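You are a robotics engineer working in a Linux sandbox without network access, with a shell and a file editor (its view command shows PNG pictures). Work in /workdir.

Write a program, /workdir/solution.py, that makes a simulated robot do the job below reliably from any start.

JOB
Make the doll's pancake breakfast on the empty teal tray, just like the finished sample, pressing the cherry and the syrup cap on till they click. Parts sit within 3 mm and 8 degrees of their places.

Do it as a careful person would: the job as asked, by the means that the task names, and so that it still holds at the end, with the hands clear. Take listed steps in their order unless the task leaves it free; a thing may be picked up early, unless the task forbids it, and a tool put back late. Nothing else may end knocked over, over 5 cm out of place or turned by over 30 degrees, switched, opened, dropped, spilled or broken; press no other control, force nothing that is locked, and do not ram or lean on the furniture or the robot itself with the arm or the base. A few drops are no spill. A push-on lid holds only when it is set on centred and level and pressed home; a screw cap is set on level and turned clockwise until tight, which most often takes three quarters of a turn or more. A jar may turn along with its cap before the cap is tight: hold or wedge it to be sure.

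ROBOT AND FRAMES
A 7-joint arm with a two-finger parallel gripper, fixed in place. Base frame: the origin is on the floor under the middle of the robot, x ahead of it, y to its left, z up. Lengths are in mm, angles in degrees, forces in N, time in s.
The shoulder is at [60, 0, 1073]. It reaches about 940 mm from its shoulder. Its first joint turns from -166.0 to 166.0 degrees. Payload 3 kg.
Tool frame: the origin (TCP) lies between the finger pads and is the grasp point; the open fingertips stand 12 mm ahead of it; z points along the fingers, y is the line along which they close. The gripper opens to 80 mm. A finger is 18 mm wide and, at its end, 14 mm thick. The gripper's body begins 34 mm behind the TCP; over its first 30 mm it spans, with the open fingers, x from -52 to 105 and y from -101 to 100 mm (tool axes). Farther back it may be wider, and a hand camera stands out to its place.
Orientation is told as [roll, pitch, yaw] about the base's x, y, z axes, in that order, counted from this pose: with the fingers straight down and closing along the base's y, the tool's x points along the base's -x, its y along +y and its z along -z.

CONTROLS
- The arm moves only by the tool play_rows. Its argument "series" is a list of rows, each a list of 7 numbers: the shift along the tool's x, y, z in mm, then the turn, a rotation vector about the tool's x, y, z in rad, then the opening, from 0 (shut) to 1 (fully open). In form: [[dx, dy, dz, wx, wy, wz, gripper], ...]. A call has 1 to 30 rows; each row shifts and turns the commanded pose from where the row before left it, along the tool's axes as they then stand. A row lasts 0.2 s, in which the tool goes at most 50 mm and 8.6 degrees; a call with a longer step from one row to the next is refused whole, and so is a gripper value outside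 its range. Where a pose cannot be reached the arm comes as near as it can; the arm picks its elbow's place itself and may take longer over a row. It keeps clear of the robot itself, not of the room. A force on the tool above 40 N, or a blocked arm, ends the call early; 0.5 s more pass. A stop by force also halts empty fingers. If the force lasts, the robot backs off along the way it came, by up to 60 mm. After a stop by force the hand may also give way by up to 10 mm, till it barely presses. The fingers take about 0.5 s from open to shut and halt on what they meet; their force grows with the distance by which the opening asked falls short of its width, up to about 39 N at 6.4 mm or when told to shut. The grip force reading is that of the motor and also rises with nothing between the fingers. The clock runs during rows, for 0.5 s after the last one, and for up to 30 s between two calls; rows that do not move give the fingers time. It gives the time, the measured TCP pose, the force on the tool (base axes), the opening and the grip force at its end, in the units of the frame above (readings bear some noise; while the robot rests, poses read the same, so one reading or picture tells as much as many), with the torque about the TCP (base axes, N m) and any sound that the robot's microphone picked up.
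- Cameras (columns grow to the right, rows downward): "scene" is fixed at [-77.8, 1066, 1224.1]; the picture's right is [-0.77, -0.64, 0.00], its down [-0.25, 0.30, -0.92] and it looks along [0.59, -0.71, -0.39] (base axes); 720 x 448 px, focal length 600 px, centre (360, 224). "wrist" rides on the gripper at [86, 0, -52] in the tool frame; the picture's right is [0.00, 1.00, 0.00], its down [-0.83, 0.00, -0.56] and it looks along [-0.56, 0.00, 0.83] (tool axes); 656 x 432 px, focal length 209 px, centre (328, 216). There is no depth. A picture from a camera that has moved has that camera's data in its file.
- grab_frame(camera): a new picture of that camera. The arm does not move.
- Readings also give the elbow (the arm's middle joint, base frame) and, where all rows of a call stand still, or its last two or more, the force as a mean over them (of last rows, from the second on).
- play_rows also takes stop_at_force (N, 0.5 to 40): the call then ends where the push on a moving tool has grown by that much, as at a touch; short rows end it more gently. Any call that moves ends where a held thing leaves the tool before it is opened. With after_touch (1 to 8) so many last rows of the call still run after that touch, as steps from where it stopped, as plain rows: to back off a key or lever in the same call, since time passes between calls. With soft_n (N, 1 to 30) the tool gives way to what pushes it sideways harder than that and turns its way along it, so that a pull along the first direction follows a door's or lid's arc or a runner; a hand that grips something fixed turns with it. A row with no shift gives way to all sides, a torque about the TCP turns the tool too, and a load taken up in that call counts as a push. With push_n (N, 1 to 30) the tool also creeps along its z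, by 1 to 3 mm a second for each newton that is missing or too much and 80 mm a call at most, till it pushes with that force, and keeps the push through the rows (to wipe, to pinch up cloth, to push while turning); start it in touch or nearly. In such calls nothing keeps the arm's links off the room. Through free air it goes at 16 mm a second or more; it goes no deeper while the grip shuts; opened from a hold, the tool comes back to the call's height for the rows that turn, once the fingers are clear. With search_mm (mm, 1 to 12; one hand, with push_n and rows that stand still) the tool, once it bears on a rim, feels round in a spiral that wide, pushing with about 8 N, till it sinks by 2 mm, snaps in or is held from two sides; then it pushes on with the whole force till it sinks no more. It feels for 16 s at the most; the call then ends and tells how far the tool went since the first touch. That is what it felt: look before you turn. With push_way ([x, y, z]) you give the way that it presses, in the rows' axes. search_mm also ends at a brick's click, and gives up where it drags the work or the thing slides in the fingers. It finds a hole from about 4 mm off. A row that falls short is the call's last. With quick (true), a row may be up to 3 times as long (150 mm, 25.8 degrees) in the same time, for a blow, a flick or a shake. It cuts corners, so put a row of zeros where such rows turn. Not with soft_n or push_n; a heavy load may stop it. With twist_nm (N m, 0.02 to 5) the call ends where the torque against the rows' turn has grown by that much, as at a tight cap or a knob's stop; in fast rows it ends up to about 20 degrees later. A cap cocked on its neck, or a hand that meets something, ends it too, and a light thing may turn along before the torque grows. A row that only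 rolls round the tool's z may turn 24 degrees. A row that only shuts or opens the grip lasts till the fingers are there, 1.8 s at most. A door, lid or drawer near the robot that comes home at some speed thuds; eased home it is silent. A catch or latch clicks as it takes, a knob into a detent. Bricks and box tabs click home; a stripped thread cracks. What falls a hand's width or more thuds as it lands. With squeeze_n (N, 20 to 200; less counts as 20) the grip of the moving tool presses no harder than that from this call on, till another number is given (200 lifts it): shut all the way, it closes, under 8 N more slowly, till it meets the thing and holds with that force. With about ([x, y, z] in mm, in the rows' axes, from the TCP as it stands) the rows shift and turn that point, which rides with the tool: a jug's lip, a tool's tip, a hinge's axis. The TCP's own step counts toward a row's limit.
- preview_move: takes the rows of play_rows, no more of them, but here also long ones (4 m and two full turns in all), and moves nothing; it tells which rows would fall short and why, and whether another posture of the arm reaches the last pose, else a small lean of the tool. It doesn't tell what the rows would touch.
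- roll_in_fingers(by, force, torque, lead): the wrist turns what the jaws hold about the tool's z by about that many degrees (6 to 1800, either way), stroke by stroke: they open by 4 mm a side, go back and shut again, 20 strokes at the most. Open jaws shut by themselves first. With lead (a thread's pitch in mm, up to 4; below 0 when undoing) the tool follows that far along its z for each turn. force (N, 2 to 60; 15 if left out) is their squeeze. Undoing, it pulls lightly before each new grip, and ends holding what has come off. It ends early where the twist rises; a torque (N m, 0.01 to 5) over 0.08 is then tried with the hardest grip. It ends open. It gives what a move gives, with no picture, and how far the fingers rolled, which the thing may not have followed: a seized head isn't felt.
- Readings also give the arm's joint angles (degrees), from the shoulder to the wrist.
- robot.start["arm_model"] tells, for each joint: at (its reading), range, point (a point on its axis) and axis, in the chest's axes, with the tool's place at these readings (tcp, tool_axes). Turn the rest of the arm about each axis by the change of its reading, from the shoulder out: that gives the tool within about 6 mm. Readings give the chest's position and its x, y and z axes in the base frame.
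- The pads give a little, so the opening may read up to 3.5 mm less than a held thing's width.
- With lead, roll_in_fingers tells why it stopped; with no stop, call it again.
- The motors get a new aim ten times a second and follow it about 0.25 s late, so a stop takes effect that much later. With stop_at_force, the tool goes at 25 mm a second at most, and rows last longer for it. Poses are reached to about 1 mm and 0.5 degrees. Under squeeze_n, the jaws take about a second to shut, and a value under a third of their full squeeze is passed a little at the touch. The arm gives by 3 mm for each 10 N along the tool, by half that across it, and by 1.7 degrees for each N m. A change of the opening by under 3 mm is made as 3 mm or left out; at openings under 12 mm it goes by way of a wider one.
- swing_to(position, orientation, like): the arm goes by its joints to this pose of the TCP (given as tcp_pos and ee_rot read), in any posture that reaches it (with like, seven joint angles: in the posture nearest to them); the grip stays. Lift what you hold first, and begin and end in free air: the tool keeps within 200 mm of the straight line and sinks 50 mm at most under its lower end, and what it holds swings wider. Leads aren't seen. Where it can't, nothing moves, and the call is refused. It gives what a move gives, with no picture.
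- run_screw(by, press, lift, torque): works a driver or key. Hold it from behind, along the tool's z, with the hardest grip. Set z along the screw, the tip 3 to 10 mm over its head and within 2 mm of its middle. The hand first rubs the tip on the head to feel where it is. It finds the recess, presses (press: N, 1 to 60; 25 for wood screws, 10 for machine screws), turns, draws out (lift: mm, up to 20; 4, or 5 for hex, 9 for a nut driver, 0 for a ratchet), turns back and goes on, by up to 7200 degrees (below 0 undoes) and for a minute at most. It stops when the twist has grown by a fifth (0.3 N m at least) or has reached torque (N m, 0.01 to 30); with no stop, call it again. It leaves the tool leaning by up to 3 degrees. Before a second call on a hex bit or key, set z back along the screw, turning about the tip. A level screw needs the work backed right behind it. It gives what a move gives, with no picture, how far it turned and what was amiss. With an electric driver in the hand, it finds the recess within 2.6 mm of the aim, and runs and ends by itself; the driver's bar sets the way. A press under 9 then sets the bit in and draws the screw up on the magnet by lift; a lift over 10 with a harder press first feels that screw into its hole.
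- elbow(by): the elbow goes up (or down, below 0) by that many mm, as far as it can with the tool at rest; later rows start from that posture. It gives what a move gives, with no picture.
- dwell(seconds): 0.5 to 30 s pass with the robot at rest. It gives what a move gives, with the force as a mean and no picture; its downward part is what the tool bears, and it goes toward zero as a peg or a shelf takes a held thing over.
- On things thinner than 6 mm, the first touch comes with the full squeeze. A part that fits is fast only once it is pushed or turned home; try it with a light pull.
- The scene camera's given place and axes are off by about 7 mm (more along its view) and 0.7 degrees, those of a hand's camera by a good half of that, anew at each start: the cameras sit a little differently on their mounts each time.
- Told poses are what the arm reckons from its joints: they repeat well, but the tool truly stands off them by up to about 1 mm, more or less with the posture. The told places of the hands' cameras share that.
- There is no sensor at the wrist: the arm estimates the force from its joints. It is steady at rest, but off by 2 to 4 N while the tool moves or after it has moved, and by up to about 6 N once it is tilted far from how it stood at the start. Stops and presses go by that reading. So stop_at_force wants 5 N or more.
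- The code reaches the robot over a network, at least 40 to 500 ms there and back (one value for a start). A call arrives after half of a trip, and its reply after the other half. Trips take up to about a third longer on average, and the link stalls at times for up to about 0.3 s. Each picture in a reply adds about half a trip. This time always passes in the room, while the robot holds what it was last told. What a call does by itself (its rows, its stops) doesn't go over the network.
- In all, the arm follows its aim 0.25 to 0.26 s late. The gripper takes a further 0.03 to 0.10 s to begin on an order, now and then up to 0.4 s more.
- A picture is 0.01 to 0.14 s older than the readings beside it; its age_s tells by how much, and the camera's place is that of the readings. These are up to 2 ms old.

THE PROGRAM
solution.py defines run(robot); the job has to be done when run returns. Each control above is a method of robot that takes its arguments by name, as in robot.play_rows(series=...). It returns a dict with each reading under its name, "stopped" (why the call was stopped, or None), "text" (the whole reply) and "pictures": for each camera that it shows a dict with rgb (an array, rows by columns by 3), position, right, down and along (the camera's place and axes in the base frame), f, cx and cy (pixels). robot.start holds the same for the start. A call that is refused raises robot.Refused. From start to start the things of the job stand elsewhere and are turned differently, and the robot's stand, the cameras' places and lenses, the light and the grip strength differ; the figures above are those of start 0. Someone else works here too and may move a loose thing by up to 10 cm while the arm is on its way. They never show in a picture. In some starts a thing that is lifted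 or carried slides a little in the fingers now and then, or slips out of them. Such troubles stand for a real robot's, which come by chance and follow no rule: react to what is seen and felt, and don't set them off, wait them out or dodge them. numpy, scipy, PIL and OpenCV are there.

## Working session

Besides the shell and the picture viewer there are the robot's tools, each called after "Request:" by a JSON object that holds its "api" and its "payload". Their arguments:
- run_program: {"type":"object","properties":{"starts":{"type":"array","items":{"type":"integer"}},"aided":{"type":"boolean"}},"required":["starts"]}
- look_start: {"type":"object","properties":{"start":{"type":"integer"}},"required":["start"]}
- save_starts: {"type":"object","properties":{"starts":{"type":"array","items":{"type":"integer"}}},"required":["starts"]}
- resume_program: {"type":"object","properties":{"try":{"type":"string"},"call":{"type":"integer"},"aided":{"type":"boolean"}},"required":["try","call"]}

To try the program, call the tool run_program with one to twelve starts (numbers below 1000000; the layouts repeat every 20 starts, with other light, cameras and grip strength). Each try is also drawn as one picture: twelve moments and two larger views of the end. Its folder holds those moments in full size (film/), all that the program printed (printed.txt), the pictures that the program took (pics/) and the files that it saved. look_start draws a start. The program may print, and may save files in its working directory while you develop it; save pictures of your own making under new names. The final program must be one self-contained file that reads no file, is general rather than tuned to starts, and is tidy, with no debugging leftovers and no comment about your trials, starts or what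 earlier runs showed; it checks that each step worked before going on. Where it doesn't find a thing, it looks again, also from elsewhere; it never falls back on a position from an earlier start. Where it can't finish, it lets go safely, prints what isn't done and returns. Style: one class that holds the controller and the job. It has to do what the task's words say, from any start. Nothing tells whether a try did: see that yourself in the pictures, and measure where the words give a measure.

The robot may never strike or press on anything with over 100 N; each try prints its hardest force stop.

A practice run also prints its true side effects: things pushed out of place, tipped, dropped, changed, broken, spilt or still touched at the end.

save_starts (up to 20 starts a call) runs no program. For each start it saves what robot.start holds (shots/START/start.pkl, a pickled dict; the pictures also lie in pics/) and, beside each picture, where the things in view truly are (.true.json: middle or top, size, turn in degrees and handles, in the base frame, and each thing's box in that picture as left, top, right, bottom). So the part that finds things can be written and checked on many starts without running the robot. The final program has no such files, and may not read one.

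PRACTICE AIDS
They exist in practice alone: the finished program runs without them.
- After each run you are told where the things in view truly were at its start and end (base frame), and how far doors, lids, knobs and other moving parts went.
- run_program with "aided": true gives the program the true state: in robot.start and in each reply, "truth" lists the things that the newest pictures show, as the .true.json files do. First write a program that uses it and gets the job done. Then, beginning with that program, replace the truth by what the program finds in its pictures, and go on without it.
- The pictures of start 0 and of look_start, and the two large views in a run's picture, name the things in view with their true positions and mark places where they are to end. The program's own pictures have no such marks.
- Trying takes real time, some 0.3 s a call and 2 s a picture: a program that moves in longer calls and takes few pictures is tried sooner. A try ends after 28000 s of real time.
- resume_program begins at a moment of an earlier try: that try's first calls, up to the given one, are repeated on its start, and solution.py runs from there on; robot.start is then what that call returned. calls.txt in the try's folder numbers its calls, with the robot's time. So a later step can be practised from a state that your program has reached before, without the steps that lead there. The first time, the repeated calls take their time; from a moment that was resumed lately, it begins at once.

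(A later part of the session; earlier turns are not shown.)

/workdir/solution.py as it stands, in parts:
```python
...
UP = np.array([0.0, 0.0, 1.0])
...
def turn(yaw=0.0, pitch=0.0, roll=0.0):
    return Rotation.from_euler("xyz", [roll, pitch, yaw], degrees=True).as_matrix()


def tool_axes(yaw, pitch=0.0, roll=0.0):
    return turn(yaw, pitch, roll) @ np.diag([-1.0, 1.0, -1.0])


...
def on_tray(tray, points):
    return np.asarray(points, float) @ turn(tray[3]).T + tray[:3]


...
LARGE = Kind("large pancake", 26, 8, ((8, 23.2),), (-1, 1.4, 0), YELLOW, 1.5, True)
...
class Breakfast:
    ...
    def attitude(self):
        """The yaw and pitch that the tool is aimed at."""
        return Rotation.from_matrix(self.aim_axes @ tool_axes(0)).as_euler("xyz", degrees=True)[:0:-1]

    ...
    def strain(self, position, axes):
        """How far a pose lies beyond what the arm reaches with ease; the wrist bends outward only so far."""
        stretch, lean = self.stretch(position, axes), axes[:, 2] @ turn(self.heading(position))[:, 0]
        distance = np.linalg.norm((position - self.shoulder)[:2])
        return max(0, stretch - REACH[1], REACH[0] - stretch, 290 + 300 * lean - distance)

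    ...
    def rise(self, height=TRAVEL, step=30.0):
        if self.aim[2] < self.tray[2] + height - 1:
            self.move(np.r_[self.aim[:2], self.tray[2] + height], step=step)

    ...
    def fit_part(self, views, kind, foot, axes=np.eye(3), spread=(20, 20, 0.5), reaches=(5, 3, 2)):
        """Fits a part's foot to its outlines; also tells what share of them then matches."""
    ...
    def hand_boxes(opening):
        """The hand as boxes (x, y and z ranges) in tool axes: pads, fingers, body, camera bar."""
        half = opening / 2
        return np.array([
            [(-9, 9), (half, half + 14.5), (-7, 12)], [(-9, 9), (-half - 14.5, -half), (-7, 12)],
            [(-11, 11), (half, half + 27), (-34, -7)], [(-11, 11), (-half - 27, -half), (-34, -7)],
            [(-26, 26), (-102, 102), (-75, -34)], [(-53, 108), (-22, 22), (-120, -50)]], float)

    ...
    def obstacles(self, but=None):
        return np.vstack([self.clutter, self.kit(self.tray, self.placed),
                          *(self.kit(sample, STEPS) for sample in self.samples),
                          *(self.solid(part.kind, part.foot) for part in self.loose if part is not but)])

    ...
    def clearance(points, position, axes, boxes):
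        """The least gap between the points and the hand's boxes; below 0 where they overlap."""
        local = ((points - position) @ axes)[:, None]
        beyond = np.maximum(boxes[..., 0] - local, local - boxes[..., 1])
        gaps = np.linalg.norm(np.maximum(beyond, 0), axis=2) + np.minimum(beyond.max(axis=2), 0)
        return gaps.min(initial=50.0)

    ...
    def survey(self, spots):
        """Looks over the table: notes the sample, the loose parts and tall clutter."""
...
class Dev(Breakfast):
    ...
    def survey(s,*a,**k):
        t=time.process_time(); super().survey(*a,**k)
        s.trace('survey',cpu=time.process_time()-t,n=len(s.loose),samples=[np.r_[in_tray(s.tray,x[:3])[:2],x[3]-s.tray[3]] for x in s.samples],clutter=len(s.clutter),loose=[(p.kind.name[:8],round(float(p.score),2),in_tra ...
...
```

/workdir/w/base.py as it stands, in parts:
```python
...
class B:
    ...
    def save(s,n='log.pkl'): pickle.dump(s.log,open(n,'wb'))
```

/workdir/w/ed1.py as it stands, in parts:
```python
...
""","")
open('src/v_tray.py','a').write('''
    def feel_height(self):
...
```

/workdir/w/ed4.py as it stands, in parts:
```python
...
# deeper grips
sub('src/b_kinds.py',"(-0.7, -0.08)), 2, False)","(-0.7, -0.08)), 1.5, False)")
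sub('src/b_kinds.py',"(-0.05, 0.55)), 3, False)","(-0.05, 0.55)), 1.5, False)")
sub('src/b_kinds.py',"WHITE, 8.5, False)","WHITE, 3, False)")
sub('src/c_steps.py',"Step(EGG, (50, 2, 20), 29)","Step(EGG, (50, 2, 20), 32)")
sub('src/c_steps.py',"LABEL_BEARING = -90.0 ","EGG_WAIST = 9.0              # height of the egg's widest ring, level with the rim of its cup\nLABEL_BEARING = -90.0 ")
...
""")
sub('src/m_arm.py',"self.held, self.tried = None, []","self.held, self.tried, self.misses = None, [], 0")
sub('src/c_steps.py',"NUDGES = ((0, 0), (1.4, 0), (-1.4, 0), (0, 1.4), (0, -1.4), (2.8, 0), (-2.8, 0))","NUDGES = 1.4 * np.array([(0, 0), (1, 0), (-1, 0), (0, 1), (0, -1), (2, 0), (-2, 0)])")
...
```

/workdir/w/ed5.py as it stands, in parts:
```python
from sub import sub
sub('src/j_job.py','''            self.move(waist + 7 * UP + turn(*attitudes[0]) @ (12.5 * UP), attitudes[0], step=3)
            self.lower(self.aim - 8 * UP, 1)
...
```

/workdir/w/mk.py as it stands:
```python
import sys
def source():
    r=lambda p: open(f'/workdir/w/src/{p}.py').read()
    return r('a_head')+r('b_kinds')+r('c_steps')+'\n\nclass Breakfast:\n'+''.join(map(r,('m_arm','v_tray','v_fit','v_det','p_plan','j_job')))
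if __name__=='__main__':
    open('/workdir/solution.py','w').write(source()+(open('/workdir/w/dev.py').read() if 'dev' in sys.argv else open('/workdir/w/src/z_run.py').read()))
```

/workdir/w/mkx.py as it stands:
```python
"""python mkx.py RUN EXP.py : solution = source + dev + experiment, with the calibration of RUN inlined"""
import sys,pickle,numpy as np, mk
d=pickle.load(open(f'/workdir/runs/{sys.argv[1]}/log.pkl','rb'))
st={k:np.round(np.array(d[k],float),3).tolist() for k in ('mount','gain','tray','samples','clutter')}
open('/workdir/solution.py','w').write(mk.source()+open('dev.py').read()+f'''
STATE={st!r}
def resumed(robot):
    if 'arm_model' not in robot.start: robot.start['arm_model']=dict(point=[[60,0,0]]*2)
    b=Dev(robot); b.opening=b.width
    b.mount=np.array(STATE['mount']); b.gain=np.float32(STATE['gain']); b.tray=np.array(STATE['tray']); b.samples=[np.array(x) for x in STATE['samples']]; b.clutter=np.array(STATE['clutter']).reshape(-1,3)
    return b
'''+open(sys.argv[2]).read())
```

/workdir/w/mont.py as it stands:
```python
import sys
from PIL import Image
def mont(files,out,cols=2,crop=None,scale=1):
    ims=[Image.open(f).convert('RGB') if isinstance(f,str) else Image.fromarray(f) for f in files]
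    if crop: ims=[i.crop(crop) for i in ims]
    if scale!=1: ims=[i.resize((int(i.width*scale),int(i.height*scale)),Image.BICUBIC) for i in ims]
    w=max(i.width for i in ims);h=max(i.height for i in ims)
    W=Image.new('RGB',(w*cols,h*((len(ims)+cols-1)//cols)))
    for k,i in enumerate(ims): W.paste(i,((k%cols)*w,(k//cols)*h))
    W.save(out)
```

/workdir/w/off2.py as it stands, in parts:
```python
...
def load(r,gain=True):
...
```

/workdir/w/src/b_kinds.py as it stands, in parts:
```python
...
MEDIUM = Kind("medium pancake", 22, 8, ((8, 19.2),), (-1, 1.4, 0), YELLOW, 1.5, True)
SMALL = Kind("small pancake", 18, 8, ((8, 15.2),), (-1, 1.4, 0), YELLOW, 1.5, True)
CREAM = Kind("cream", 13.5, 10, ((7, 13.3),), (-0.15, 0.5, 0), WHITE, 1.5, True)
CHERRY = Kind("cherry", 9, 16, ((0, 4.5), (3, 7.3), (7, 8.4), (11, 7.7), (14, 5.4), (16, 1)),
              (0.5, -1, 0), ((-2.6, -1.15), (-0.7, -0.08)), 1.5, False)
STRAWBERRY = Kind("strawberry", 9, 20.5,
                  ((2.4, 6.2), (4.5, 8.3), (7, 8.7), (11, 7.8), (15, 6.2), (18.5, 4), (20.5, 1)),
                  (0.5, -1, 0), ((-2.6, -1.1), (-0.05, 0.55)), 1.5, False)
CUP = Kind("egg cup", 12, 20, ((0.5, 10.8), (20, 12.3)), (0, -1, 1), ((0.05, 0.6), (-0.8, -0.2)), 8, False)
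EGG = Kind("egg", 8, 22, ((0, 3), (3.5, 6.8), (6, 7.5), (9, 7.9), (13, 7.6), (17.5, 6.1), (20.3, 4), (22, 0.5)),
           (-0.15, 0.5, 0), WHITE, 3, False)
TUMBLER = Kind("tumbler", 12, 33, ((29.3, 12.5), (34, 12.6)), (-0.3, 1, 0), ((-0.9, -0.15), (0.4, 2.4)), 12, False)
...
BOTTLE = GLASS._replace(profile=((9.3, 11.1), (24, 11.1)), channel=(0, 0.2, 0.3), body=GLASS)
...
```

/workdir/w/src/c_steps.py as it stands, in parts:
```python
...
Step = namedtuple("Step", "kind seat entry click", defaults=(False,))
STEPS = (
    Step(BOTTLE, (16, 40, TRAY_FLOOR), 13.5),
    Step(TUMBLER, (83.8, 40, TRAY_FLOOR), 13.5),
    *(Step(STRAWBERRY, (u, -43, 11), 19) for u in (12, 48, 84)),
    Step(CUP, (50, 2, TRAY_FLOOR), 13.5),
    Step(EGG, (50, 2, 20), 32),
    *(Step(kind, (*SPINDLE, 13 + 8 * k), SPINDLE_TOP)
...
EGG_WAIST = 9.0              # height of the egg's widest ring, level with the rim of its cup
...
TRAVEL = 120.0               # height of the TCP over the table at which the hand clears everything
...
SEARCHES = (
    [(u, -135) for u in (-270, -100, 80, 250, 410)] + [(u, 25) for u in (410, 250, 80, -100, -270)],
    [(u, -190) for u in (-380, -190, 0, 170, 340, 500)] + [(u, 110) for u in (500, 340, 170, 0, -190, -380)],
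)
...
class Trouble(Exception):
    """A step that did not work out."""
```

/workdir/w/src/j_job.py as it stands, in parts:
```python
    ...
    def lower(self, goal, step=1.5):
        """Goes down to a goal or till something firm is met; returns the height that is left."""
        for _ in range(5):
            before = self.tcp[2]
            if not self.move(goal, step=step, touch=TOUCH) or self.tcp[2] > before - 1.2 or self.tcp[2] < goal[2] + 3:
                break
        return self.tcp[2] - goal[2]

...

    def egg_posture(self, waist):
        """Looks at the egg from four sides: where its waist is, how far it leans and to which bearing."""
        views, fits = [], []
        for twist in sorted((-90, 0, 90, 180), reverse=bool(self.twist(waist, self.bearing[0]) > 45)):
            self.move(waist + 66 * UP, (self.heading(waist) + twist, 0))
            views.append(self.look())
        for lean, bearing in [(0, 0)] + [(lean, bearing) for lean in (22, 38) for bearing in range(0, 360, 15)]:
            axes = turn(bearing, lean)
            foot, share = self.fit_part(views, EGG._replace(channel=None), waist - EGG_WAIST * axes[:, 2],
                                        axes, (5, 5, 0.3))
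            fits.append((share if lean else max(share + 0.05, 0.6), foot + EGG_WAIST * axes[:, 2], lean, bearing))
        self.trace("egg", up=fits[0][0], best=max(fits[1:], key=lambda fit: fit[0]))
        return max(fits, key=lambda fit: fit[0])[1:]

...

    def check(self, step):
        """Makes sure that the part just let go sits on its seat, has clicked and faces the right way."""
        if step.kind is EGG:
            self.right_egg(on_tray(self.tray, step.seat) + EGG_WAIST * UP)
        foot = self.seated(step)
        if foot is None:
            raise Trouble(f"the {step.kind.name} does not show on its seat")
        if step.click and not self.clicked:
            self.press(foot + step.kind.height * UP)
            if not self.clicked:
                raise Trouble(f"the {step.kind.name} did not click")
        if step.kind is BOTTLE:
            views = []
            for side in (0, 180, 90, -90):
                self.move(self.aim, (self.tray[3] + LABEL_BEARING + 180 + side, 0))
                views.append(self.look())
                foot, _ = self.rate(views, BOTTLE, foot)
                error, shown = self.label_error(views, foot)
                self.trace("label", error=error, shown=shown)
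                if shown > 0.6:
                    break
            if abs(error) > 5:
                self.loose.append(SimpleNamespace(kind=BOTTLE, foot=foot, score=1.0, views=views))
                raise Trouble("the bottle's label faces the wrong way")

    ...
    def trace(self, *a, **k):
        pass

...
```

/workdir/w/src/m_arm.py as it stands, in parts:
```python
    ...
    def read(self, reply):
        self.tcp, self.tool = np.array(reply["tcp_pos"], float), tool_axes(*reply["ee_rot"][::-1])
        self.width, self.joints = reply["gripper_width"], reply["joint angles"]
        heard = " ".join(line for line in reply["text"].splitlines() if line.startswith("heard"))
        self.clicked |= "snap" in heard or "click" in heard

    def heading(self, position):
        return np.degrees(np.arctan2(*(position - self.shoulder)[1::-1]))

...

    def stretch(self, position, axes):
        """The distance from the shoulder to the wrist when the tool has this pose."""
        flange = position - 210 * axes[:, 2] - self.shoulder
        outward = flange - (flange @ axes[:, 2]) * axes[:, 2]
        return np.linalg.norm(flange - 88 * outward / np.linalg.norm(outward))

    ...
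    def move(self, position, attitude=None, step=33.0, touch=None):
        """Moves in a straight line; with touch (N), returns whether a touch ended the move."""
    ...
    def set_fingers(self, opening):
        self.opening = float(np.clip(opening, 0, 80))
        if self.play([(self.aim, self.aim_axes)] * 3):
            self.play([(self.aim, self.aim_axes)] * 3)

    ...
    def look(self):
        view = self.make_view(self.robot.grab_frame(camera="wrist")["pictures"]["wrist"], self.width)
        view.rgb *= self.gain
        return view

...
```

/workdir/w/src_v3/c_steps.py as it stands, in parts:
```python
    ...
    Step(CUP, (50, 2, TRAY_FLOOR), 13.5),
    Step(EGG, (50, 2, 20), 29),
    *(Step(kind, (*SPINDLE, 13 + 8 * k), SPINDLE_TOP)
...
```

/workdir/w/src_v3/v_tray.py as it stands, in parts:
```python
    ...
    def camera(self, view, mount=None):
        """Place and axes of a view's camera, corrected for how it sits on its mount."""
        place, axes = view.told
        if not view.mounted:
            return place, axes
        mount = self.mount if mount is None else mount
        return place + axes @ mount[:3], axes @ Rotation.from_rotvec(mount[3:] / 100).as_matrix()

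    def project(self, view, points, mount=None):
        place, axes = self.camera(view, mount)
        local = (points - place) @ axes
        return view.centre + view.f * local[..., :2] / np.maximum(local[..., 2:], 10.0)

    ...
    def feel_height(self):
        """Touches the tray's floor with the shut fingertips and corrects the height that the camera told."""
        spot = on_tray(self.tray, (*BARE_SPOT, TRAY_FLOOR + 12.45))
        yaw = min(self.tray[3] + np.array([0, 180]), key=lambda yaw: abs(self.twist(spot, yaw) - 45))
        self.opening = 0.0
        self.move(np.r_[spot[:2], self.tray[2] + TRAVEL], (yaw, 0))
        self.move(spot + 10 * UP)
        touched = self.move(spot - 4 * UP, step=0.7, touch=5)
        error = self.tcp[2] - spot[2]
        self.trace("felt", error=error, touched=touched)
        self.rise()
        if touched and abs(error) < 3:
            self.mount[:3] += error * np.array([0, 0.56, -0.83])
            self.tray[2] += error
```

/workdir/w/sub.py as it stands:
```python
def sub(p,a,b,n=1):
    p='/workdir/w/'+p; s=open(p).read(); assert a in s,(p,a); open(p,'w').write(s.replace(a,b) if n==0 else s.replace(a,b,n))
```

```bash
cd /workdir/runs; grep -E "^(17[6-9]|18[0-8]) " 031_start1058/moves.txt | cut -c1-260; echo; grep -E "^(17[6-9]|18[0-8]) " 031_start4106/moves.txt | cut -c1-260; echo; grep -E "^(12[4-9]|13[0-1]) " 031_start3159/moves.txt | cut -c1-300; cat 031*/trace.txt | grep hover | sed 's/.*step=\(.*\) plan.*room=\([-0-9.]*\).*/\2 \1/' | sort -n | head -12
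```

```text
176 2 None 343.0 [513.0, 64.2, 799.5] [-0.2, 0.1, 53.1] [-0.5, 1.1, -1.2] 25.5 0.1 q -24.1  None  [] 
177 8 6.0 345.4 [513.7, 64.1, 780.4] [-0.2, 0.1, 53.2] [-1.4, 0.8, -1.1] 25.5 0.0 q -20.7  None  [] 
178 7 6.0 347.6 [513.1, 63.8, 775.7] [-0.2, 0.1, 53.2] [-0.2, -0.2, -1.2] 25.5 0.2 q -19.8  None  [] 
179 3 None 349.2 [513.2, 63.7, 775.7] [0.3, 0.0, 53.2] [0.7, 0.2, -1.0] 13.8 24.0 q -19.5  None  [] 
180 5 None 351.1 [513.3, 63.7, 822.2] [0.3, 0.0, 53.2] [0.6, 0.7, -0.4] 13.8 23.7 q -26.5  None  [] | egg [-0.1,0.4,5.2] tilt 1 yaw 109.0
181 30 None 357.9 [384.7, 440.5, 822.0] [0.0, 0.1, -31.2] [-1.2, 1.3, -1.2] 13.8 23.9 q -33.4  None  [] | egg [0.8,0.1,5.0] tilt 0 yaw 25.0
183 4 None 359.9 [384.3, 440.2, 815.3] [-0.1, 0.1, -31.2] [-0.4, 1.3, 0.2] 13.8 24.4 q -32.6  None  [] | egg [1.5,0.0,5.3] tilt 0 yaw 25.0
184 16 6.0 363.2 [384.0, 440.3, 801.4] [-0.1, 0.1, -31.2] [-2.2, 0.2, 1.4] 13.8 23.9 q -30.9  stopped in row 12: the force on the tool changed by as much as was asked; the commanded pose now lies on the row's line, as far along as the tool got  [] | egg [0.7,-
185 6 6.0 364.6 [384.0, 440.3, 801.4] [-0.1, 0.1, -31.2] [-1.6, 0.8, 1.0] 13.8 24.2 q -30.9  stopped in row 4: the force on the tool changed by as much as was asked; the commanded pose now lies on the row's line, as far along as the tool got  [] | egg [1.2,0.1
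186 3 None 366.2 [384.0, 440.3, 801.4] [-0.1, 0.1, -31.2] [-1.6, 0.8, 0.1] 23.9 0.1 q -30.9  None  [] 
187 4 None 367.8 [384.2, 440.3, 821.1] [0.4, -0.1, -31.7] [-0.7, 1.5, -0.2] 23.9 0.0 q -32.9  None  [] 
188 3 None 369.1 [384.3, 439.7, 854.7] [0.4, 0.0, -31.7] [-1.4, 1.1, -1.1] 23.9 0.1 q -36.3  None  [] 

176 2 None 339.7 [483.2, 283.8, 800.2] [-0.1, 0.1, 78.9] [0.6, -0.4, -0.9] 26.2 0.0 q -0.2  None  [] 
177 8 6.0 341.9 [483.4, 284.4, 779.9] [-0.2, 0.0, 78.9] [-0.9, -0.4, 0.6] 26.2 0.1 q -0.1  None  [] 
178 6 6.0 343.8 [483.4, 284.4, 774.4] [-0.2, 0.0, 78.9] [-0.7, -0.1, -1.5] 26.2 0.1 q 0.0  None  [] 
179 3 None 345.4 [483.4, 284.4, 774.5] [-0.2, 0.0, 78.9] [-0.7, -0.1, -1.5] 14.0 19.7 q 0.0  None  [] 
180 5 None 347.3 [483.6, 284.2, 820.2] [0.1, 0.1, 78.9] [-0.8, -1.0, -2.0] 14.0 19.0 q 0.4  None  [] | egg [0.3,0.5,3.2] tilt 2 yaw 100.0
181 19 None 351.8 [614.2, 437.3, 820.0] [-0.2, 0.2, -31.5] [0.4, -0.7, -1.1] 14.0 19.2 q -18.6  None  [] | egg [0.0,-0.3,3.0] tilt 2 yaw -10.0
183 3 None 353.3 [615.2, 436.9, 813.7] [-0.2, 0.2, -31.5] [-0.2, 0.0, -0.6] 14.0 20.2 q -18.4  None  [] | egg [0.2,-0.0,3.7] tilt 2 yaw -10.0
184 16 6.0 356.5 [614.9, 437.0, 801.7] [-0.2, 0.1, -32.0] [-0.6, 0.1, -0.8] 14.0 19.2 q -18.1  stopped in row 13: the force on the tool changed by as much as was asked; the commanded pose now lies on the row's line, as far along as the tool got  [] | egg [-0.1
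185 7 6.0 358.0 [614.7, 436.6, 801.7] [0.1, 0.1, -31.6] [0.4, 0.1, -0.7] 14.0 19.5 q -17.9  stopped in row 4: the force on the tool changed by as much as was asked; the commanded pose now lies on the row's line, as far along as the tool got  [] | egg [0.8,-0.0
186 3 None 359.5 [614.8, 436.6, 801.7] [0.1, 0.1, -31.6] [0.8, 0.2, -1.3] 23.9 0.0 q -17.9  None  [] 
187 4 None 360.9 [614.6, 436.6, 821.7] [0.1, 0.1, -31.6] [0.4, -0.4, -2.5] 23.9 0.1 q -18.4  None  [] 
188 3 None 362.2 [614.7, 436.3, 855.4] [0.1, 0.1, -31.6] [0.6, -0.7, -2.0] 23.9 0.1 q -19.1  None  [] 

124 2 None 249.1 [617.1, 311.9, 811.0] [0.1, 0.1, 74.1] [1.5, -1.3, 1.6] 33.9 0.1 q -13.6  None  [] 
125 9 6.0 251.4 [616.8, 312.3, 789.8] [0.1, 0.1, 74.7] [-0.1, -1.6, 0.8] 33.9 0.1 q -12.6  None  [] 
126 7 6.0 253.3 [617.0, 312.1, 784.0] [0.1, 0.1, 74.7] [0.6, -1.0, -0.3] 33.9 0.1 q -12.4  None  [] 
127 3 None 254.7 [617.0, 312.1, 784.3] [0.1, 0.1, 74.2] [1.5, -1.4, 1.0] 23.1 22.6 q -12.5  None  [] 
128 4 None 256.1 [616.7, 312.6, 815.3] [0.1, 0.1, 74.2] [0.0, 0.5, -0.1] 23.1 21.9 q -14.7  None  [] | tumbler [-0.5,-0.2,7.3] tilt 1 yaw 144.0
129 14 None 257.7 [585.6, 294.0, 816.5] [-0.1, -0.4, 37.2] [1.8, 0.4, 0.5] 0.0 17.6 q -21.2  stopped in row 6: the held thing left the tool; the commanded pose is now the measured one  [] | tumbler [-12.6,28.0,44.5] tilt 88 yaw -150.0
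130 9 None 260.0 [585.2, 293.9, 879.3] [-0.1, 0.0, -15.9] [0.5, 1.0, -1.1] 0.0 17.8 q -33.5  None  [] 
131 21 None 264.8 [182.0, 454.7, 911.1] [0.0, 20.0, 74.7] [1.5, -2.1, 1.2] 80.1 0.1 q -12.5  None  [] 
1.00 strawberry
1.05 strawberry
1.06 strawberry
1.12 cherry
1.12 strawberry
1.13 cherry
1.14 strawberry
1.14 strawberry
1.26 cherry
1.27 strawberry
1.27 strawberry
1.28 egg
```

```bash
cd /workdir/w; cat jumps.py; python jumps.py 031; ls ../runs/031_start3159/pics | head -70 | tail -26 | tr '\n' ' '
```

```text
import glob,re,numpy as np,sys
for f in sorted(sum((glob.glob(f'/workdir/runs/{p}_*/moves.txt') for p in sys.argv[1:]),[])):
    prev=None
    for l in open(f):
        m=re.search(r'\| (.*?) \[(.*?)\] tilt (\d+)',l)
        if not m: prev=None; continue
        p=np.array(eval(m.group(2))); w=l.split()
        if prev is not None and prev[0]==m.group(1) and w[2]=='None' and (np.abs(p-prev[1]).max()>1.9 or abs(int(m.group(3))-prev[2])>3) and np.abs(prev[1][:2]).max()<8:
            print(f.split('/')[3],w[0],'rows',w[1],m.group(1),prev[1],prev[2],'->',p,m.group(3))
        prev=(m.group(1),p,int(m.group(3)))
031_start1058 360 rows 13 small pancake [ 0.  -0.   9.6] 2 -> [-2.5 -0.2 13.5] 1
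031_start3159 129 rows 14 tumbler [-0.5 -0.2  7.3] 1 -> [-12.6  28.   44.5] 88
031_start3159 271 rows 23 egg [ 0.6 -0.5  3.8] 1 -> [-0.2 -0.2  5.8] 1
031_start4064 117 rows 23 strawberry [0.3 0.9 3.2] 0 -> [ 0.4 -1.3  3. ] 1
031_start4064 180 rows 27 egg [-0.   1.6  4. ] 1 -> [ 0.5 -0.9  3.2] 1
031_start4148 162 rows 30 strawberry [1.2 0.3 2.6] 1 -> [-1.1 -0.6  2.8] 1
065_wrist.json 065_wrist.png 070_wrist.json 070_wrist.png 077_wrist.json 077_wrist.png 079_wrist.json 079_wrist.png 082_wrist.json 082_wrist.png 084_wrist.json 084_wrist.png 088_wrist.json 088_wrist.png 091_wrist.json 091_wrist.png 097_wrist.json 097_wrist.png 101_wrist.json 101_wrist.png 108_wrist.json 108_wrist.png 110_wrist.json 110_wrist.png 115_wrist.json 115_wrist.png 
```

```bash
cd /workdir/w; cat > ed6.py <<'EOF'
import re
from sub import sub
s=open('src/j_job.py').read()
a=s.index("    def egg_posture("); b=s.index("    def check(self, step):")
s=s[:a]+'''    def egg_lean(self, waist):
        """Looks at the egg from four sides; returns the bearing to which it leans, or None."""
        views = []
        for twist in sorted((-90, 0, 90, 180), reverse=bool(self.twist(waist, self.bearing[0]) > 45)):
            self.move(waist + 66 * UP, (self.heading(waist) + twist, 0))
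            views.append(self.look())

        def match(bearing, lean):
            axes = turn(bearing, lean)
            foot = waist - EGG_WAIST * axes[:, 2]
            return self.fit_part(views, EGG._replace(channel=None), foot, axes, (5, 5, 0.3))[1]

        best, bearing = max((match(bearing, lean), bearing) for lean in (22, 38) for bearing in range(0, 360, 15))
        self.trace("egg", up=match(0, 0), best=best, bearing=bearing)
        return bearing if best > max(0.6, match(0, 0) + 0.05) else None

    def right_egg(self, waist):
        """The egg may come to rest leaning in its cup; fingertips that close round its top push it upright."""
        for gap in (14, 13, 12, 12, None):
            bearing = self.egg_lean(waist)
            if bearing is None:
                return
            if gap is None:
                raise Trouble("the egg leans in its cup")
            self.opening = 28.0
            self.move(self.aim, (self.either_way(waist, bearing + 90), 0))
            self.move(waist + 32 * UP)
            self.lower(waist + 20 * UP)
            for opening in (gap + 7, gap + 3.5, gap, gap + 3.5, 28):
                self.set_fingers(opening)
            self.move(waist + 66 * UP, step=10)

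'''+s[b:]
open('src/j_job.py','w').write(s)
sub('src/m_arm.py','''    def stretch(self, position, axes):''','''    def either_way(self, position, yaw):
        """Of a yaw and its opposite, the one nearer the middle of the wrist's range."""
        return min(yaw, yaw + 180, key=lambda yaw: abs(self.twist(position, yaw) - 45))

    def stretch(self, position, axes):''')
sub('src/v_tray.py','''        yaw = min(self.tray[3] + np.array([0, 180]), key=lambda yaw: abs(self.twist(spot, yaw) - 45))
''','')
sub('src/v_tray.py','''self.tray[2] + TRAVEL], (yaw, 0))''','''self.tray[2] + TRAVEL], (self.either_way(spot, self.tray[3]), 0))''')
sub('src/b_kinds.py',"WHITE, 3, False)","WHITE, 5.5, False)")
sub('src/c_steps.py',"Step(EGG, (50, 2, 20), 32)","Step(EGG, (50, 2, 20), 30)")
EOF
python ed6.py; sed -i 's/for y,lean in .*/for y,lean in ((yaw,25),(h+45,30),(h+90,35),(h-45,38),(h-90,28),(yaw,38),(h+135,33),(h,24),(h+180,36)):/' x8.py; python mkx.py 023_start2084 x8.py; python -c "import ast;ast.parse(open('/workdir/solution.py').read())"
```

```text
(no output)
```

Request:
{"api": "resume_program", "payload": {"try": "023_start2084", "call": 192, "aided": true}}

```text
start 2084: the program ran to its end; ended at 1334 s after 469 calls; force stops 0; side effects: none; picture: runs/032_start2084/film.png
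truly, at the start (base frame, mm): doll breakfast tray middle [382.0, 439.0, 799.0], turned -45.0 degrees; large foam pancake middle [300.0, 583.0, 764.0], turned -30.0 degrees; large foam pancake middle [619.0, 46.0, 764.0], turned 35.0 degrees; medium foam pancake middle [377.0, 229.0, 764.0], turned 138.0 degrees; medium foam pancake middle [213.0, 505.0, 764.0], turned 54.0 degrees; small foam pancake middle [517.0, 331.0, 764.0], turned -69.0 degrees; small foam pancake middle [446.0, 172.0, 764.0], turned 36.0 degrees; foam cream swirl middle [198.0, 384.0, 765.0], turned -79.0 degrees; toy strawberry middle [453.0, 271.0, 770.0], turned -35.0 degrees; toy strawberry middle [273.0, 309.0, 770.0], turned 145.0 degrees; toy strawberry middle [253.0, 409.0, 770.0], turned 52.0 degrees; doll egg cup middle [650.0, 258.0, 770.0], turned -177.0 degrees; toy egg middle [683.0, 182.0, 771.0], turned 34.0 degrees; toy juice tumbler middle [547.0, 203.0, 776.0], turned 3.0 degrees; toy syrup bottle middle [678.0, 92.0, 781.0], turned -76.0 degrees; toy cherry middle [145.0, 482.0, 768.0], turned -87.0 degrees
truly, at the end (base frame, mm): doll breakfast tray middle [382.0, 439.0, 799.0], turned -45.0 degrees; large foam pancake middle [300.0, 583.0, 764.0], turned -30.0 degrees; large foam pancake middle [619.0, 46.0, 764.0], turned 35.0 degrees; medium foam pancake middle [377.0, 229.0, 764.0], turned 138.0 degrees; medium foam pancake middle [213.0, 505.0, 764.0], turned 54.0 degrees; small foam pancake middle [517.0, 331.0, 764.0], turned -69.0 degrees; small foam pancake middle [446.0, 172.0, 764.0], turned 36.0 degrees; foam cream swirl middle [198.0, 384.0, 765.0], turned -79.0 degrees; toy strawberry middle [360.0, 400.0, 781.0], turned 114.0 degrees; toy strawberry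 middle [385.0, 375.0, 781.0], turned -2.0 degrees; toy strawberry middle [411.0, 349.0, 781.0], turned -103.0 degrees; doll egg cup middle [419.0, 401.0, 782.0], turned 168.0 degrees; toy egg middle [415.0, 389.0, 785.0], turned -24.0 degrees; toy juice tumbler middle [470.0, 407.0, 785.0], turned -80.0 degrees; toy syrup bottle middle [422.0, 456.0, 790.0], turned -43.0 degrees; toy cherry middle [145.0, 482.0, 768.0], turned -87.0 degrees
plain (0, [419.0, 405.0, 791.0])
315 25 (7, [417.0, 406.0, 791.0]) -> (7, [417.0, 406.0, 791.0])
the egg leans in its cup
94 30 (31, [418.0, 407.0, 791.0]) -> (40, [418.0, 405.0, 791.0])
139 35 (58, [418.0, 406.0, 792.0]) -> (58, [418.0, 406.0, 792.0])
the egg leans in its cup
4 38 (43, [416.0, 404.0, 791.0]) -> (16, [419.0, 406.0, 791.0])
-41 28 (5, [418.0, 405.0, 791.0]) -> (5, [418.0, 405.0, 791.0])
315 38 (41, [420.0, 404.0, 791.0]) -> (2, [417.0, 406.0, 791.0])
the egg leans in its cup
184 33 (36, [416.0, 405.0, 791.0]) -> (40, [418.0, 404.0, 791.0])
49 24 (0, [420.0, 404.0, 791.0]) -> (0, [420.0, 404.0, 791.0])
the egg does not show on its seat
229 36 (82, [415.0, 389.0, 785.0]) -> (82, [415.0, 389.0, 785.0])
```

```bash
cd /workdir/runs/032_start2084; cat trace.txt; cd /workdir/w; cat > u19.py <<'EOF'
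from off2 import *
import sys
d=pickle.load(open('../runs/032_start2084/log.pkl','rb')) if False else None
EOF
grep -E "^(4[0-9]|5[0-9]|6[0-9]|7[0-9]) " /workdir/runs/032_start2084/moves.txt | cut -c1-150
```

```text
[8 p4 t381] egg up=0.76 best=0.61 bearing=300
[9 p5 t381] check off=[0.0,0.5,0.0] score=0.75 marks=149 clicked=False
[31 p11 t428] egg up=0.77 best=0.64 bearing=345
[32 p12 t428] check off=[-1.7,-1.0,-0.0] score=0.77 marks=150 clicked=False
[53 p18 t473] egg up=0.42 best=0.86 bearing=105
[71 p22 t511] egg up=0.37 best=0.80 bearing=105
[89 p26 t549] egg up=0.39 best=0.79 bearing=105
[107 p30 t587] egg up=0.35 best=0.82 bearing=105
[125 p34 t625] egg up=0.40 best=0.82 bearing=120
[146 p40 t667] egg up=0.35 best=0.58 bearing=120
[147 p41 t667] check off=[1.4,0.2,0.0] score=0.60 marks=122 clicked=False
[168 p47 t707] egg up=0.33 best=0.77 bearing=195
[185 p51 t744] egg up=0.39 best=0.82 bearing=195
[202 p55 t780] egg up=0.36 best=0.82 bearing=195
[219 p59 t818] egg up=0.69 best=0.76 bearing=195
[236 p63 t855] egg up=0.67 best=0.78 bearing=180
[257 p69 t892] egg up=0.75 best=0.60 bearing=255
[258 p70 t892] check off=[-0.4,-0.3,-0.0] score=0.75 marks=155 clicked=False
[279 p76 t936] egg up=0.38 best=0.85 bearing=315
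[296 p80 t973] egg up=0.42 best=0.86 bearing=315
[313 p84 t1010] egg up=0.41 best=0.84 bearing=315
[330 p88 t1047] egg up=0.77 best=0.63 bearing=255
[331 p89 t1047] check off=[-1.6,-0.7,-0.0] score=0.73 marks=150 clicked=False
[352 p95 t1087] egg up=0.44 best=0.84 bearing=180
[369 p99 t1124] egg up=0.35 best=0.80 bearing=180
[386 p103 t1161] egg up=0.33 best=0.82 bearing=195
[403 p107 t1198] egg up=0.35 best=0.81 bearing=180
[420 p111 t1235] egg up=0.40 best=0.81 bearing=210
[441 p117 t1279] egg up=0.73 best=0.67 bearing=315
[442 p118 t1279] check off=[2.0,-0.6,0.0] score=0.69 marks=141 clicked=False
[462 p124 t1320] egg up=0.25 best=0.40 bearing=270
[463 p125 t1320] check off=[-2.7,0.6,-0.0] score=-0.14 marks=122 clicked=False
[466 p126 t1326] check off=[-1.0,0.3,0.0] score=-0.04 marks=182 clicked=False
[468 p127 t1333] check off=[1.8,3.2,0.0] score=-0.11 marks=167 clicked=False
40 10 6.0 448.5 [417.7, 411.4, 804.1] [0.2, 29.8, 93.3] [1.2, -0.9, -2.4] 13.7 21.0 q -18.2  stopped in row 5: the force on the tool changed by as muc
41 7 6.0 450.2 [417.9, 412.3, 804.0] [-0.1, 30.3, 93.7] [1.6, -1.4, -2.6] 13.7 21.2 q -18.2  stopped in row 5: the force on the tool changed by as muc
42 3 None 451.8 [417.5, 410.7, 804.1] [-0.1, 30.3, 93.7] [1.4, -0.8, -2.3] 23.7 0.0 q -18.2  None  [] 
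43 5 None 453.6 [417.8, 411.2, 828.8] [0.2, 29.8, 93.8] [2.2, -1.8, -3.5] 23.7 0.1 q -18.3  None  [] 
44 6 None 455.6 [417.5, 410.8, 849.5] [-0.1, -0.3, 93.6] [0.3, -0.5, -1.9] 23.7 0.0 q -10.3  None  [] 
46 21 None 460.9 [417.7, 405.1, 854.5] [0.3, 0.1, -41.5] [0.5, 0.6, -2.7] 23.7 0.0 q -34.5  None  [] 
48 14 None 464.9 [418.0, 404.8, 854.6] [-0.1, -0.2, 48.6] [1.4, 0.2, -1.0] 23.7 0.2 q -18.1  None  [] 
50 14 None 468.9 [418.0, 405.0, 854.2] [-0.2, 0.2, 138.5] [-1.2, 0.2, -1.2] 23.7 0.0 q -4.8  None  [] 
52 14 None 472.8 [418.2, 404.9, 854.9] [0.1, 0.1, -131.6] [0.1, 0.6, -3.3] 23.7 0.1 q 10.6  None  [] 
54 30 None 481.9 [417.8, 405.2, 854.9] [0.2, -0.2, 21.7] [1.2, 0.9, -1.8] 27.8 0.1 q -24.3  None  [] 
55 2 None 483.0 [418.0, 404.8, 854.4] [0.1, 0.1, 14.8] [-2.2, 0.6, -1.7] 27.8 0.1 q -25.2  None  [] 
56 3 None 484.4 [417.6, 405.2, 820.8] [0.1, 0.1, 14.9] [2.2, 0.5, -1.6] 27.8 0.0 q -22.3  None  [] 
57 10 6.0 487.2 [418.4, 404.8, 809.5] [0.1, 0.1, 14.9] [0.3, -0.2, -0.7] 27.8 0.0 q -21.2  None  [] 
58 3 None 488.6 [418.3, 404.8, 809.6] [0.1, 0.1, 14.9] [0.3, -0.2, -0.7] 22.9 0.0 q -21.2  None  [] 
59 3 None 489.9 [418.4, 404.8, 809.6] [0.1, 0.1, 14.9] [0.3, -0.2, -0.7] 17.8 0.0 q -21.2  None  [] 
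60 3 None 491.3 [418.4, 404.8, 809.6] [0.1, 0.1, 14.9] [0.3, -0.3, -0.7] 13.7 0.1 q -21.2  None  [] 
61 3 None 492.7 [418.3, 404.8, 809.6] [0.1, 0.1, 14.9] [0.3, -0.2, -0.7] 17.8 0.1 q -21.2  None  [] 
62 3 None 494.5 [418.3, 404.8, 809.6] [0.1, 0.1, 14.9] [0.4, -0.3, -0.7] 27.8 0.0 q -21.2  None  [] 
63 6 None 496.5 [417.5, 405.3, 854.0] [-0.3, -0.1, 14.9] [1.0, 0.3, -3.4] 27.8 0.1 q -24.7  None  [] 
64 10 None 499.2 [417.9, 405.6, 854.1] [0.1, -0.1, -41.7] [-2.0, -0.3, -0.8] 27.8 0.0 q -34.4  None  [] 
66 14 None 503.2 [417.8, 405.5, 854.2] [-0.2, 0.0, 48.8] [-0.2, 0.2, -2.9] 27.8 0.1 q -18.0  None  [] 
68 14 None 507.2 [418.0, 405.6, 853.9] [-0.2, -0.1, 138.5] [-0.9, -1.4, -1.5] 27.8 0.0 q -4.2  None  [] 
70 14 None 511.3 [417.5, 405.6, 853.9] [0.0, 0.1, -131.5] [-0.5, 1.4, -2.2] 27.8 0.1 q 11.3  None  [] 
72 30 None 520.1 [417.6, 405.4, 854.0] [-0.3, 0.0, 21.6] [1.0, 0.1, -3.0] 27.8 0.1 q -24.3  None  [] 
73 2 None 521.3 [417.6, 405.4, 854.0] [0.0, 0.0, 14.9] [-0.7, -0.7, -2.2] 27.8 0.0 q -25.0  None  [] 
74 3 None 522.6 [418.0, 405.4, 820.5] [0.0, 0.0, 15.0] [-0.4, 2.3, -2.8] 27.8 0.1 q -22.1  None  [] 
75 9 6.0 525.2 [418.7, 405.1, 808.9] [0.0, 0.0, 15.0] [-1.8, -0.8, -0.1] 27.8 0.0 q -21.1  None  [] 
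76 3 None 526.9 [418.7, 405.1, 809.0] [0.0, 0.0, 15.0] [-1.8, -0.8, 0.0] 20.0 0.1 q -21.1  None  [] 
77 3 None 528.2 [418.7, 405.1, 809.0] [0.0, 0.0, 15.0] [-1.8, -0.8, 0.0] 16.6 0.0 q -21.1  None  [] 
78 3 None 529.6 [418.7, 405.2, 809.2] [0.0, 0.0, 15.0] [-1.8, -0.7, 0.5] 12.9 0.5 q -21.1  None  [] 
79 3 None 531.0 [418.6, 405.2, 808.8] [0.0, 0.0, 15.0] [-0.9, -0.9, -0.7] 17.0 0.1 q -21.0  None  [] 
```

```bash
cd /workdir/w; cat mont.py; cat > u19.py <<'EOF'
from off2 import *
b,V,d=load('031_start3159')
p=np.array([580,324,772.]); ims=[]
for i in list(range(46,68))+list(range(len(d['views'])-24,len(d['views']))):
    v=V(i); c=b.project(v,p)
    if 30<c[0]<626 and 30<c[1]<400 and np.linalg.norm(b.camera(v)[0]-p)<330:
        im=cv2.getRectSubPix(v.rgb,(61,61),tuple(map(float,c))); ims.append(cv2.resize(np.uint8(255*np.clip(im/255,0,1)**.8),None,fx=3.5,fy=3.5,interpolation=cv2.INTER_CUBIC))
ims=ims[:12]; print(len(ims))
while len(ims)%6: ims.append(ims[0]*0)
Image.fromarray(np.vstack([np.hstack(ims[k:k+6]) for k in range(0,len(ims),6)])).save('a.png')
EOF
python u19.py
```

```text
import sys
from PIL import Image
def mont(files,out,cols=2,crop=None,scale=1):
    ims=[Image.open(f).convert('RGB') if isinstance(f,str) else Image.fromarray(f) for f in files]
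    if crop: ims=[i.crop(crop) for i in ims]
    if scale!=1: ims=[i.resize((int(i.width*scale),int(i.height*scale)),Image.BICUBIC) for i in ims]
    w=max(i.width for i in ims);h=max(i.height for i in ims)
    W=Image.new('RGB',(w*cols,h*((len(ims)+cols-1)//cols)))
    for k,i in enumerate(ims): W.paste(i,((k%cols)*w,(k//cols)*h))
    W.save(out)
12
```

View /workdir/w/a.png

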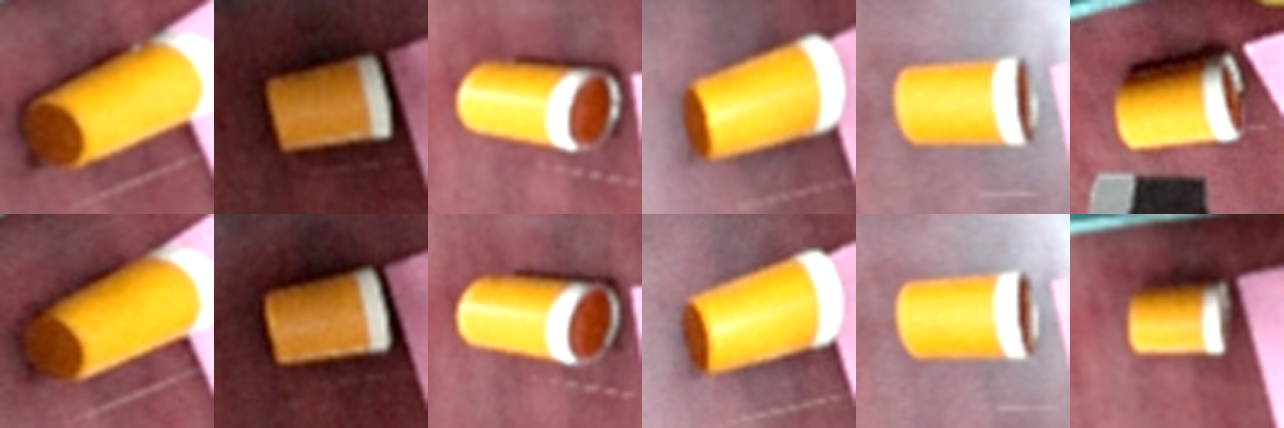

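```bash
cd /workdir/w; python - <<'EOF'
from sub import sub
sub('src/b_kinds.py',"WHITE, 5.5, False)","WHITE, 8, False)")
sub('src/c_steps.py',"Step(EGG, (50, 2, 20), 30)","Step(EGG, (50, 2, 20), 29)")
EOF
cat > x9.py <<'EOF'
def run(robot):
    b=resumed(robot); b.placed=list(STEPS[:7]); yaw=b.tray[3]; rng=np.random.default_rng(1); notes=[]
    def find(name,spot):
        return min((t for t in b.robot.truth if t['name']==name),key=lambda t:np.linalg.norm(np.subtract(t['centre'],spot)))
    def grip(kind,y,spot):
        b.rise(); b.opening=2*kind.radius+8; p=spot+(kind.tip+12.5)*UP
        b.move(np.r_[p[:2],b.aim[2]],(y,0)); b.move(p+30*UP); b.lower(p); b.set_fingers(0); b.rise()
    def drop(kind,spot,height):
        h=b.heading(spot)+rng.uniform(-60,150); way=turn(rng.uniform(0,360))[:,0]
        p=spot+(height+kind.tip+12.5)*UP
        b.move(np.r_[(p-40*way)[:2],b.aim[2]],(h,0)); b.move(p-40*way)
        d=(way*12)@b.aim_axes
        b.read(b.robot.play_rows(series=[[*d.tolist(),0,0,0.05,0 if k<1 else (2*kind.radius+5)/80] for k in range(5)],squeeze_n=22)); b.aim,b.aim_axes=b.tcp,b.tool; b.bearing=(b.attitude()[0],0); b.opening=2*kind.radius+5
        b.rise(); b.look()
    def lay(kind,spot):
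        h=b.heading(spot)+rng.uniform(-60,150)
        b.move(spot+TRAVEL*UP,(h,0)); b.move(spot+45*UP,(h,56)); b.move(spot+(kind.radius+12)*UP,step=3); b.set_fingers(2*kind.radius+10); b.move(b.aim+50*UP,step=10); b.move(b.aim,(h,0)); b.rise(); b.look()
    T=lambda k: on_tray(b.tray,STEPS[k].seat)
    for name,kind,src,y,spot,height in (('toy egg',EGG,T(6),yaw,(683,182),30),('doll egg cup',CUP,T(5),yaw,(650,268),30),('toy strawberry',STRAWBERRY,T(4),yaw,(547,203),30),('toy strawberry',STRAWBERRY,T(3),yaw,(273,309),30),
            ('toy juice tumbler',TUMBLER,T(1),yaw+90,(690,92),30),('toy syrup bottle',BOTTLE,T(0),yaw+90,(453,261),30),('toy cherry',CHERRY,np.array([145,482,760.]),90,(140,470),70),('foam cream swirl',CREAM,np.array([198,384,760.]),90,(200,384),70),
            ('small foam pancake',SMALL,np.array([446,172,760.]),30,(446,160),70),('medium foam pancake',MEDIUM,np.array([377,229,760.]),30,(360,229),70)):
        spot=np.r_[spot,760.]
        grip(kind,y,src); drop(kind,spot,height); t=find(name,spot); print(name,'drop',np.round(t['centre']-spot),t['tilt'])
        if t['tilt']<10 and not kind.soft:
            spot=np.r_[t['centre'][:2],760]; grip(kind,b.heading(spot),spot); lay(kind,spot); t=find(name,spot); print('  lay',np.round(t['centre']-spot),t['tilt'])
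        spot=np.r_[t['centre'][:2],760]; n=len(b.views); b.opening=30
        for tw in (-90,0,90,180):
            b.move(spot+95*UP,(b.heading(spot)+tw,0)); b.look()
        notes.append((name,n,t))
    n=len(b.views); b.survey(SEARCHES[0]); print(n,[(p.kind.name,p.foot.round().tolist(),round(p.score,2)) for p in b.loose])
    pickle.dump(dict(views=b.views,mount=b.mount,gain=b.gain,tray=b.tray,samples=b.samples,clutter=b.clutter,notes=notes),open('log.pkl','wb'))
EOF
python mkx.py 023_start2084 x9.py; python -c "import ast;ast.parse(open('/workdir/solution.py').read())"
```

```text
(no output)
```

Request:
{"api": "resume_program", "payload": {"try": "023_start2084", "call": 192, "aided": true}}

```text
start 2084: the program crashed; ended at 408 s after 17 calls; force stops 0; side effects: bf egg is still touched; picture: runs/033_start2084/film.png
truly, at the start (base frame, mm): doll breakfast tray middle [382.0, 439.0, 799.0], turned -45.0 degrees; large foam pancake middle [300.0, 583.0, 764.0], turned -30.0 degrees; large foam pancake middle [619.0, 46.0, 764.0], turned 35.0 degrees; medium foam pancake middle [377.0, 229.0, 764.0], turned 138.0 degrees; medium foam pancake middle [213.0, 505.0, 764.0], turned 54.0 degrees; small foam pancake middle [517.0, 331.0, 764.0], turned -69.0 degrees; small foam pancake middle [446.0, 172.0, 764.0], turned 36.0 degrees; foam cream swirl middle [198.0, 384.0, 765.0], turned -79.0 degrees; toy strawberry middle [453.0, 271.0, 770.0], turned -35.0 degrees; toy strawberry middle [273.0, 309.0, 770.0], turned 145.0 degrees; toy strawberry middle [253.0, 409.0, 770.0], turned 52.0 degrees; doll egg cup middle [650.0, 258.0, 770.0], turned -177.0 degrees; toy egg middle [683.0, 182.0, 771.0], turned 34.0 degrees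; toy juice tumbler middle [547.0, 203.0, 776.0], turned 3.0 degrees; toy syrup bottle middle [678.0, 92.0, 781.0], turned -76.0 degrees; toy cherry middle [145.0, 482.0, 768.0], turned -87.0 degrees
truly, at the end (base frame, mm): doll breakfast tray middle [382.0, 439.0, 799.0], turned -45.0 degrees; large foam pancake middle [300.0, 583.0, 764.0], turned -30.0 degrees; large foam pancake middle [619.0, 46.0, 764.0], turned 35.0 degrees; medium foam pancake middle [377.0, 229.0, 764.0], turned 138.0 degrees; medium foam pancake middle [213.0, 505.0, 764.0], turned 54.0 degrees; small foam pancake middle [517.0, 331.0, 764.0], turned -69.0 degrees; small foam pancake middle [446.0, 172.0, 764.0], turned 36.0 degrees; foam cream swirl middle [198.0, 384.0, 765.0], turned -79.0 degrees; toy strawberry middle [360.0, 400.0, 781.0], turned 114.0 degrees; toy strawberry middle [385.0, 375.0, 781.0], turned -2.0 degrees; toy strawberry middle [411.0, 349.0, 781.0], turned -103.0 degrees; doll egg cup middle [418.0, 405.0, 779.0], turned 143.0 degrees; toy egg middle [650.0, 192.0, 804.0], turned 29.0 degrees; toy juice tumbler middle [470.0, 407.0, 785.0], turned -80.0 degrees; toy syrup bottle middle [422.0, 456.0, 790.0], turned -43.0 degrees; toy cherry middle [145.0, 482.0, 768.0], turned -87.0 degrees
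toy egg drop [-24.   9.  11.] 0
Traceback (most recent call last):
  File "solution.py", line 1177, in run
    spot=np.r_[t['centre'][:2],760]; grip(kind,b.heading(spot),spot); lay(kind,spot); t=find(name,spot); print('  lay',np.round(t['centre']-spot),t['tilt'])
                                                                      ~~~^^^^^^^^^^^
  File "solution.py", line 1169, in lay
    b.move(spot+TRAVEL*UP,(h,0)); b.move(spot+45*UP,(h,56)); b.move(spot+(kind.radius+12)*UP,step=3); b.set_fingers(2*kind.radius+10); b.move(b.aim+50*UP,step=10); b.move(b.aim,(h,0)); b.rise(); b.look()
                                  ~~~~~~^^^^^^^^^^^^^^^^^^^
  File "solution.py", line 236, in move
    raise Trouble(f"the arm was held up ({stopped})")
<run_path>.Trouble: the arm was held up (out of reach)
```

```bash
cd /workdir/w; python - <<'EOF'
from sub import sub
sub('x9.py',"""        h=b.heading(spot)+rng.uniform(-60,150)
        b.move(spot+TRAVEL*UP,(h,0)); b.move(spot+45""","""        h=min(b.heading(spot)+rng.uniform(-90,180,12),key=lambda h:b.strain(spot+20*UP,tool_axes(h,56))-min(12,b.clearance(b.obstacles(),spot+20*UP,tool_axes(h,56),b.hand_boxes(30))))
        b.move(spot+TRAVEL*UP,(h,0)); b.move(spot+45""")
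sub('x9.py',"b.placed=list(STEPS[:7]);","b.placed=list(STEPS[:7]); b.loose=[SimpleNamespace(kind=k,foot=np.r_[p,760.],score=.9,views=[]) for k,p in ((LARGE,(619,46)),(LARGE,(300,583)),(SMALL,(517,331)),(MEDIUM,(213,505)))];")
sub('x9.py',"        notes.append((name,n,t))\n","        notes.append((name,n,t)); b.loose.append(SimpleNamespace(kind=LARGE,foot=spot+15*UP,score=.5,views=[]))\n        pickle.dump(dict(views=b.views,mount=b.mount,gain=b.gain,tray=b.tray,samples=b.samples,clutter=b.clutter,notes=notes),open('log.pkl','wb'))\n")
sub('x9.py',"n=len(b.views); b.survey","b.loose=[]; n=len(b.views); b.survey")
EOF
python mkx.py 023_start2084 x9.py; python -c "import ast;ast.parse(open('/workdir/solution.py').read())"
```

```text
(no output)
```

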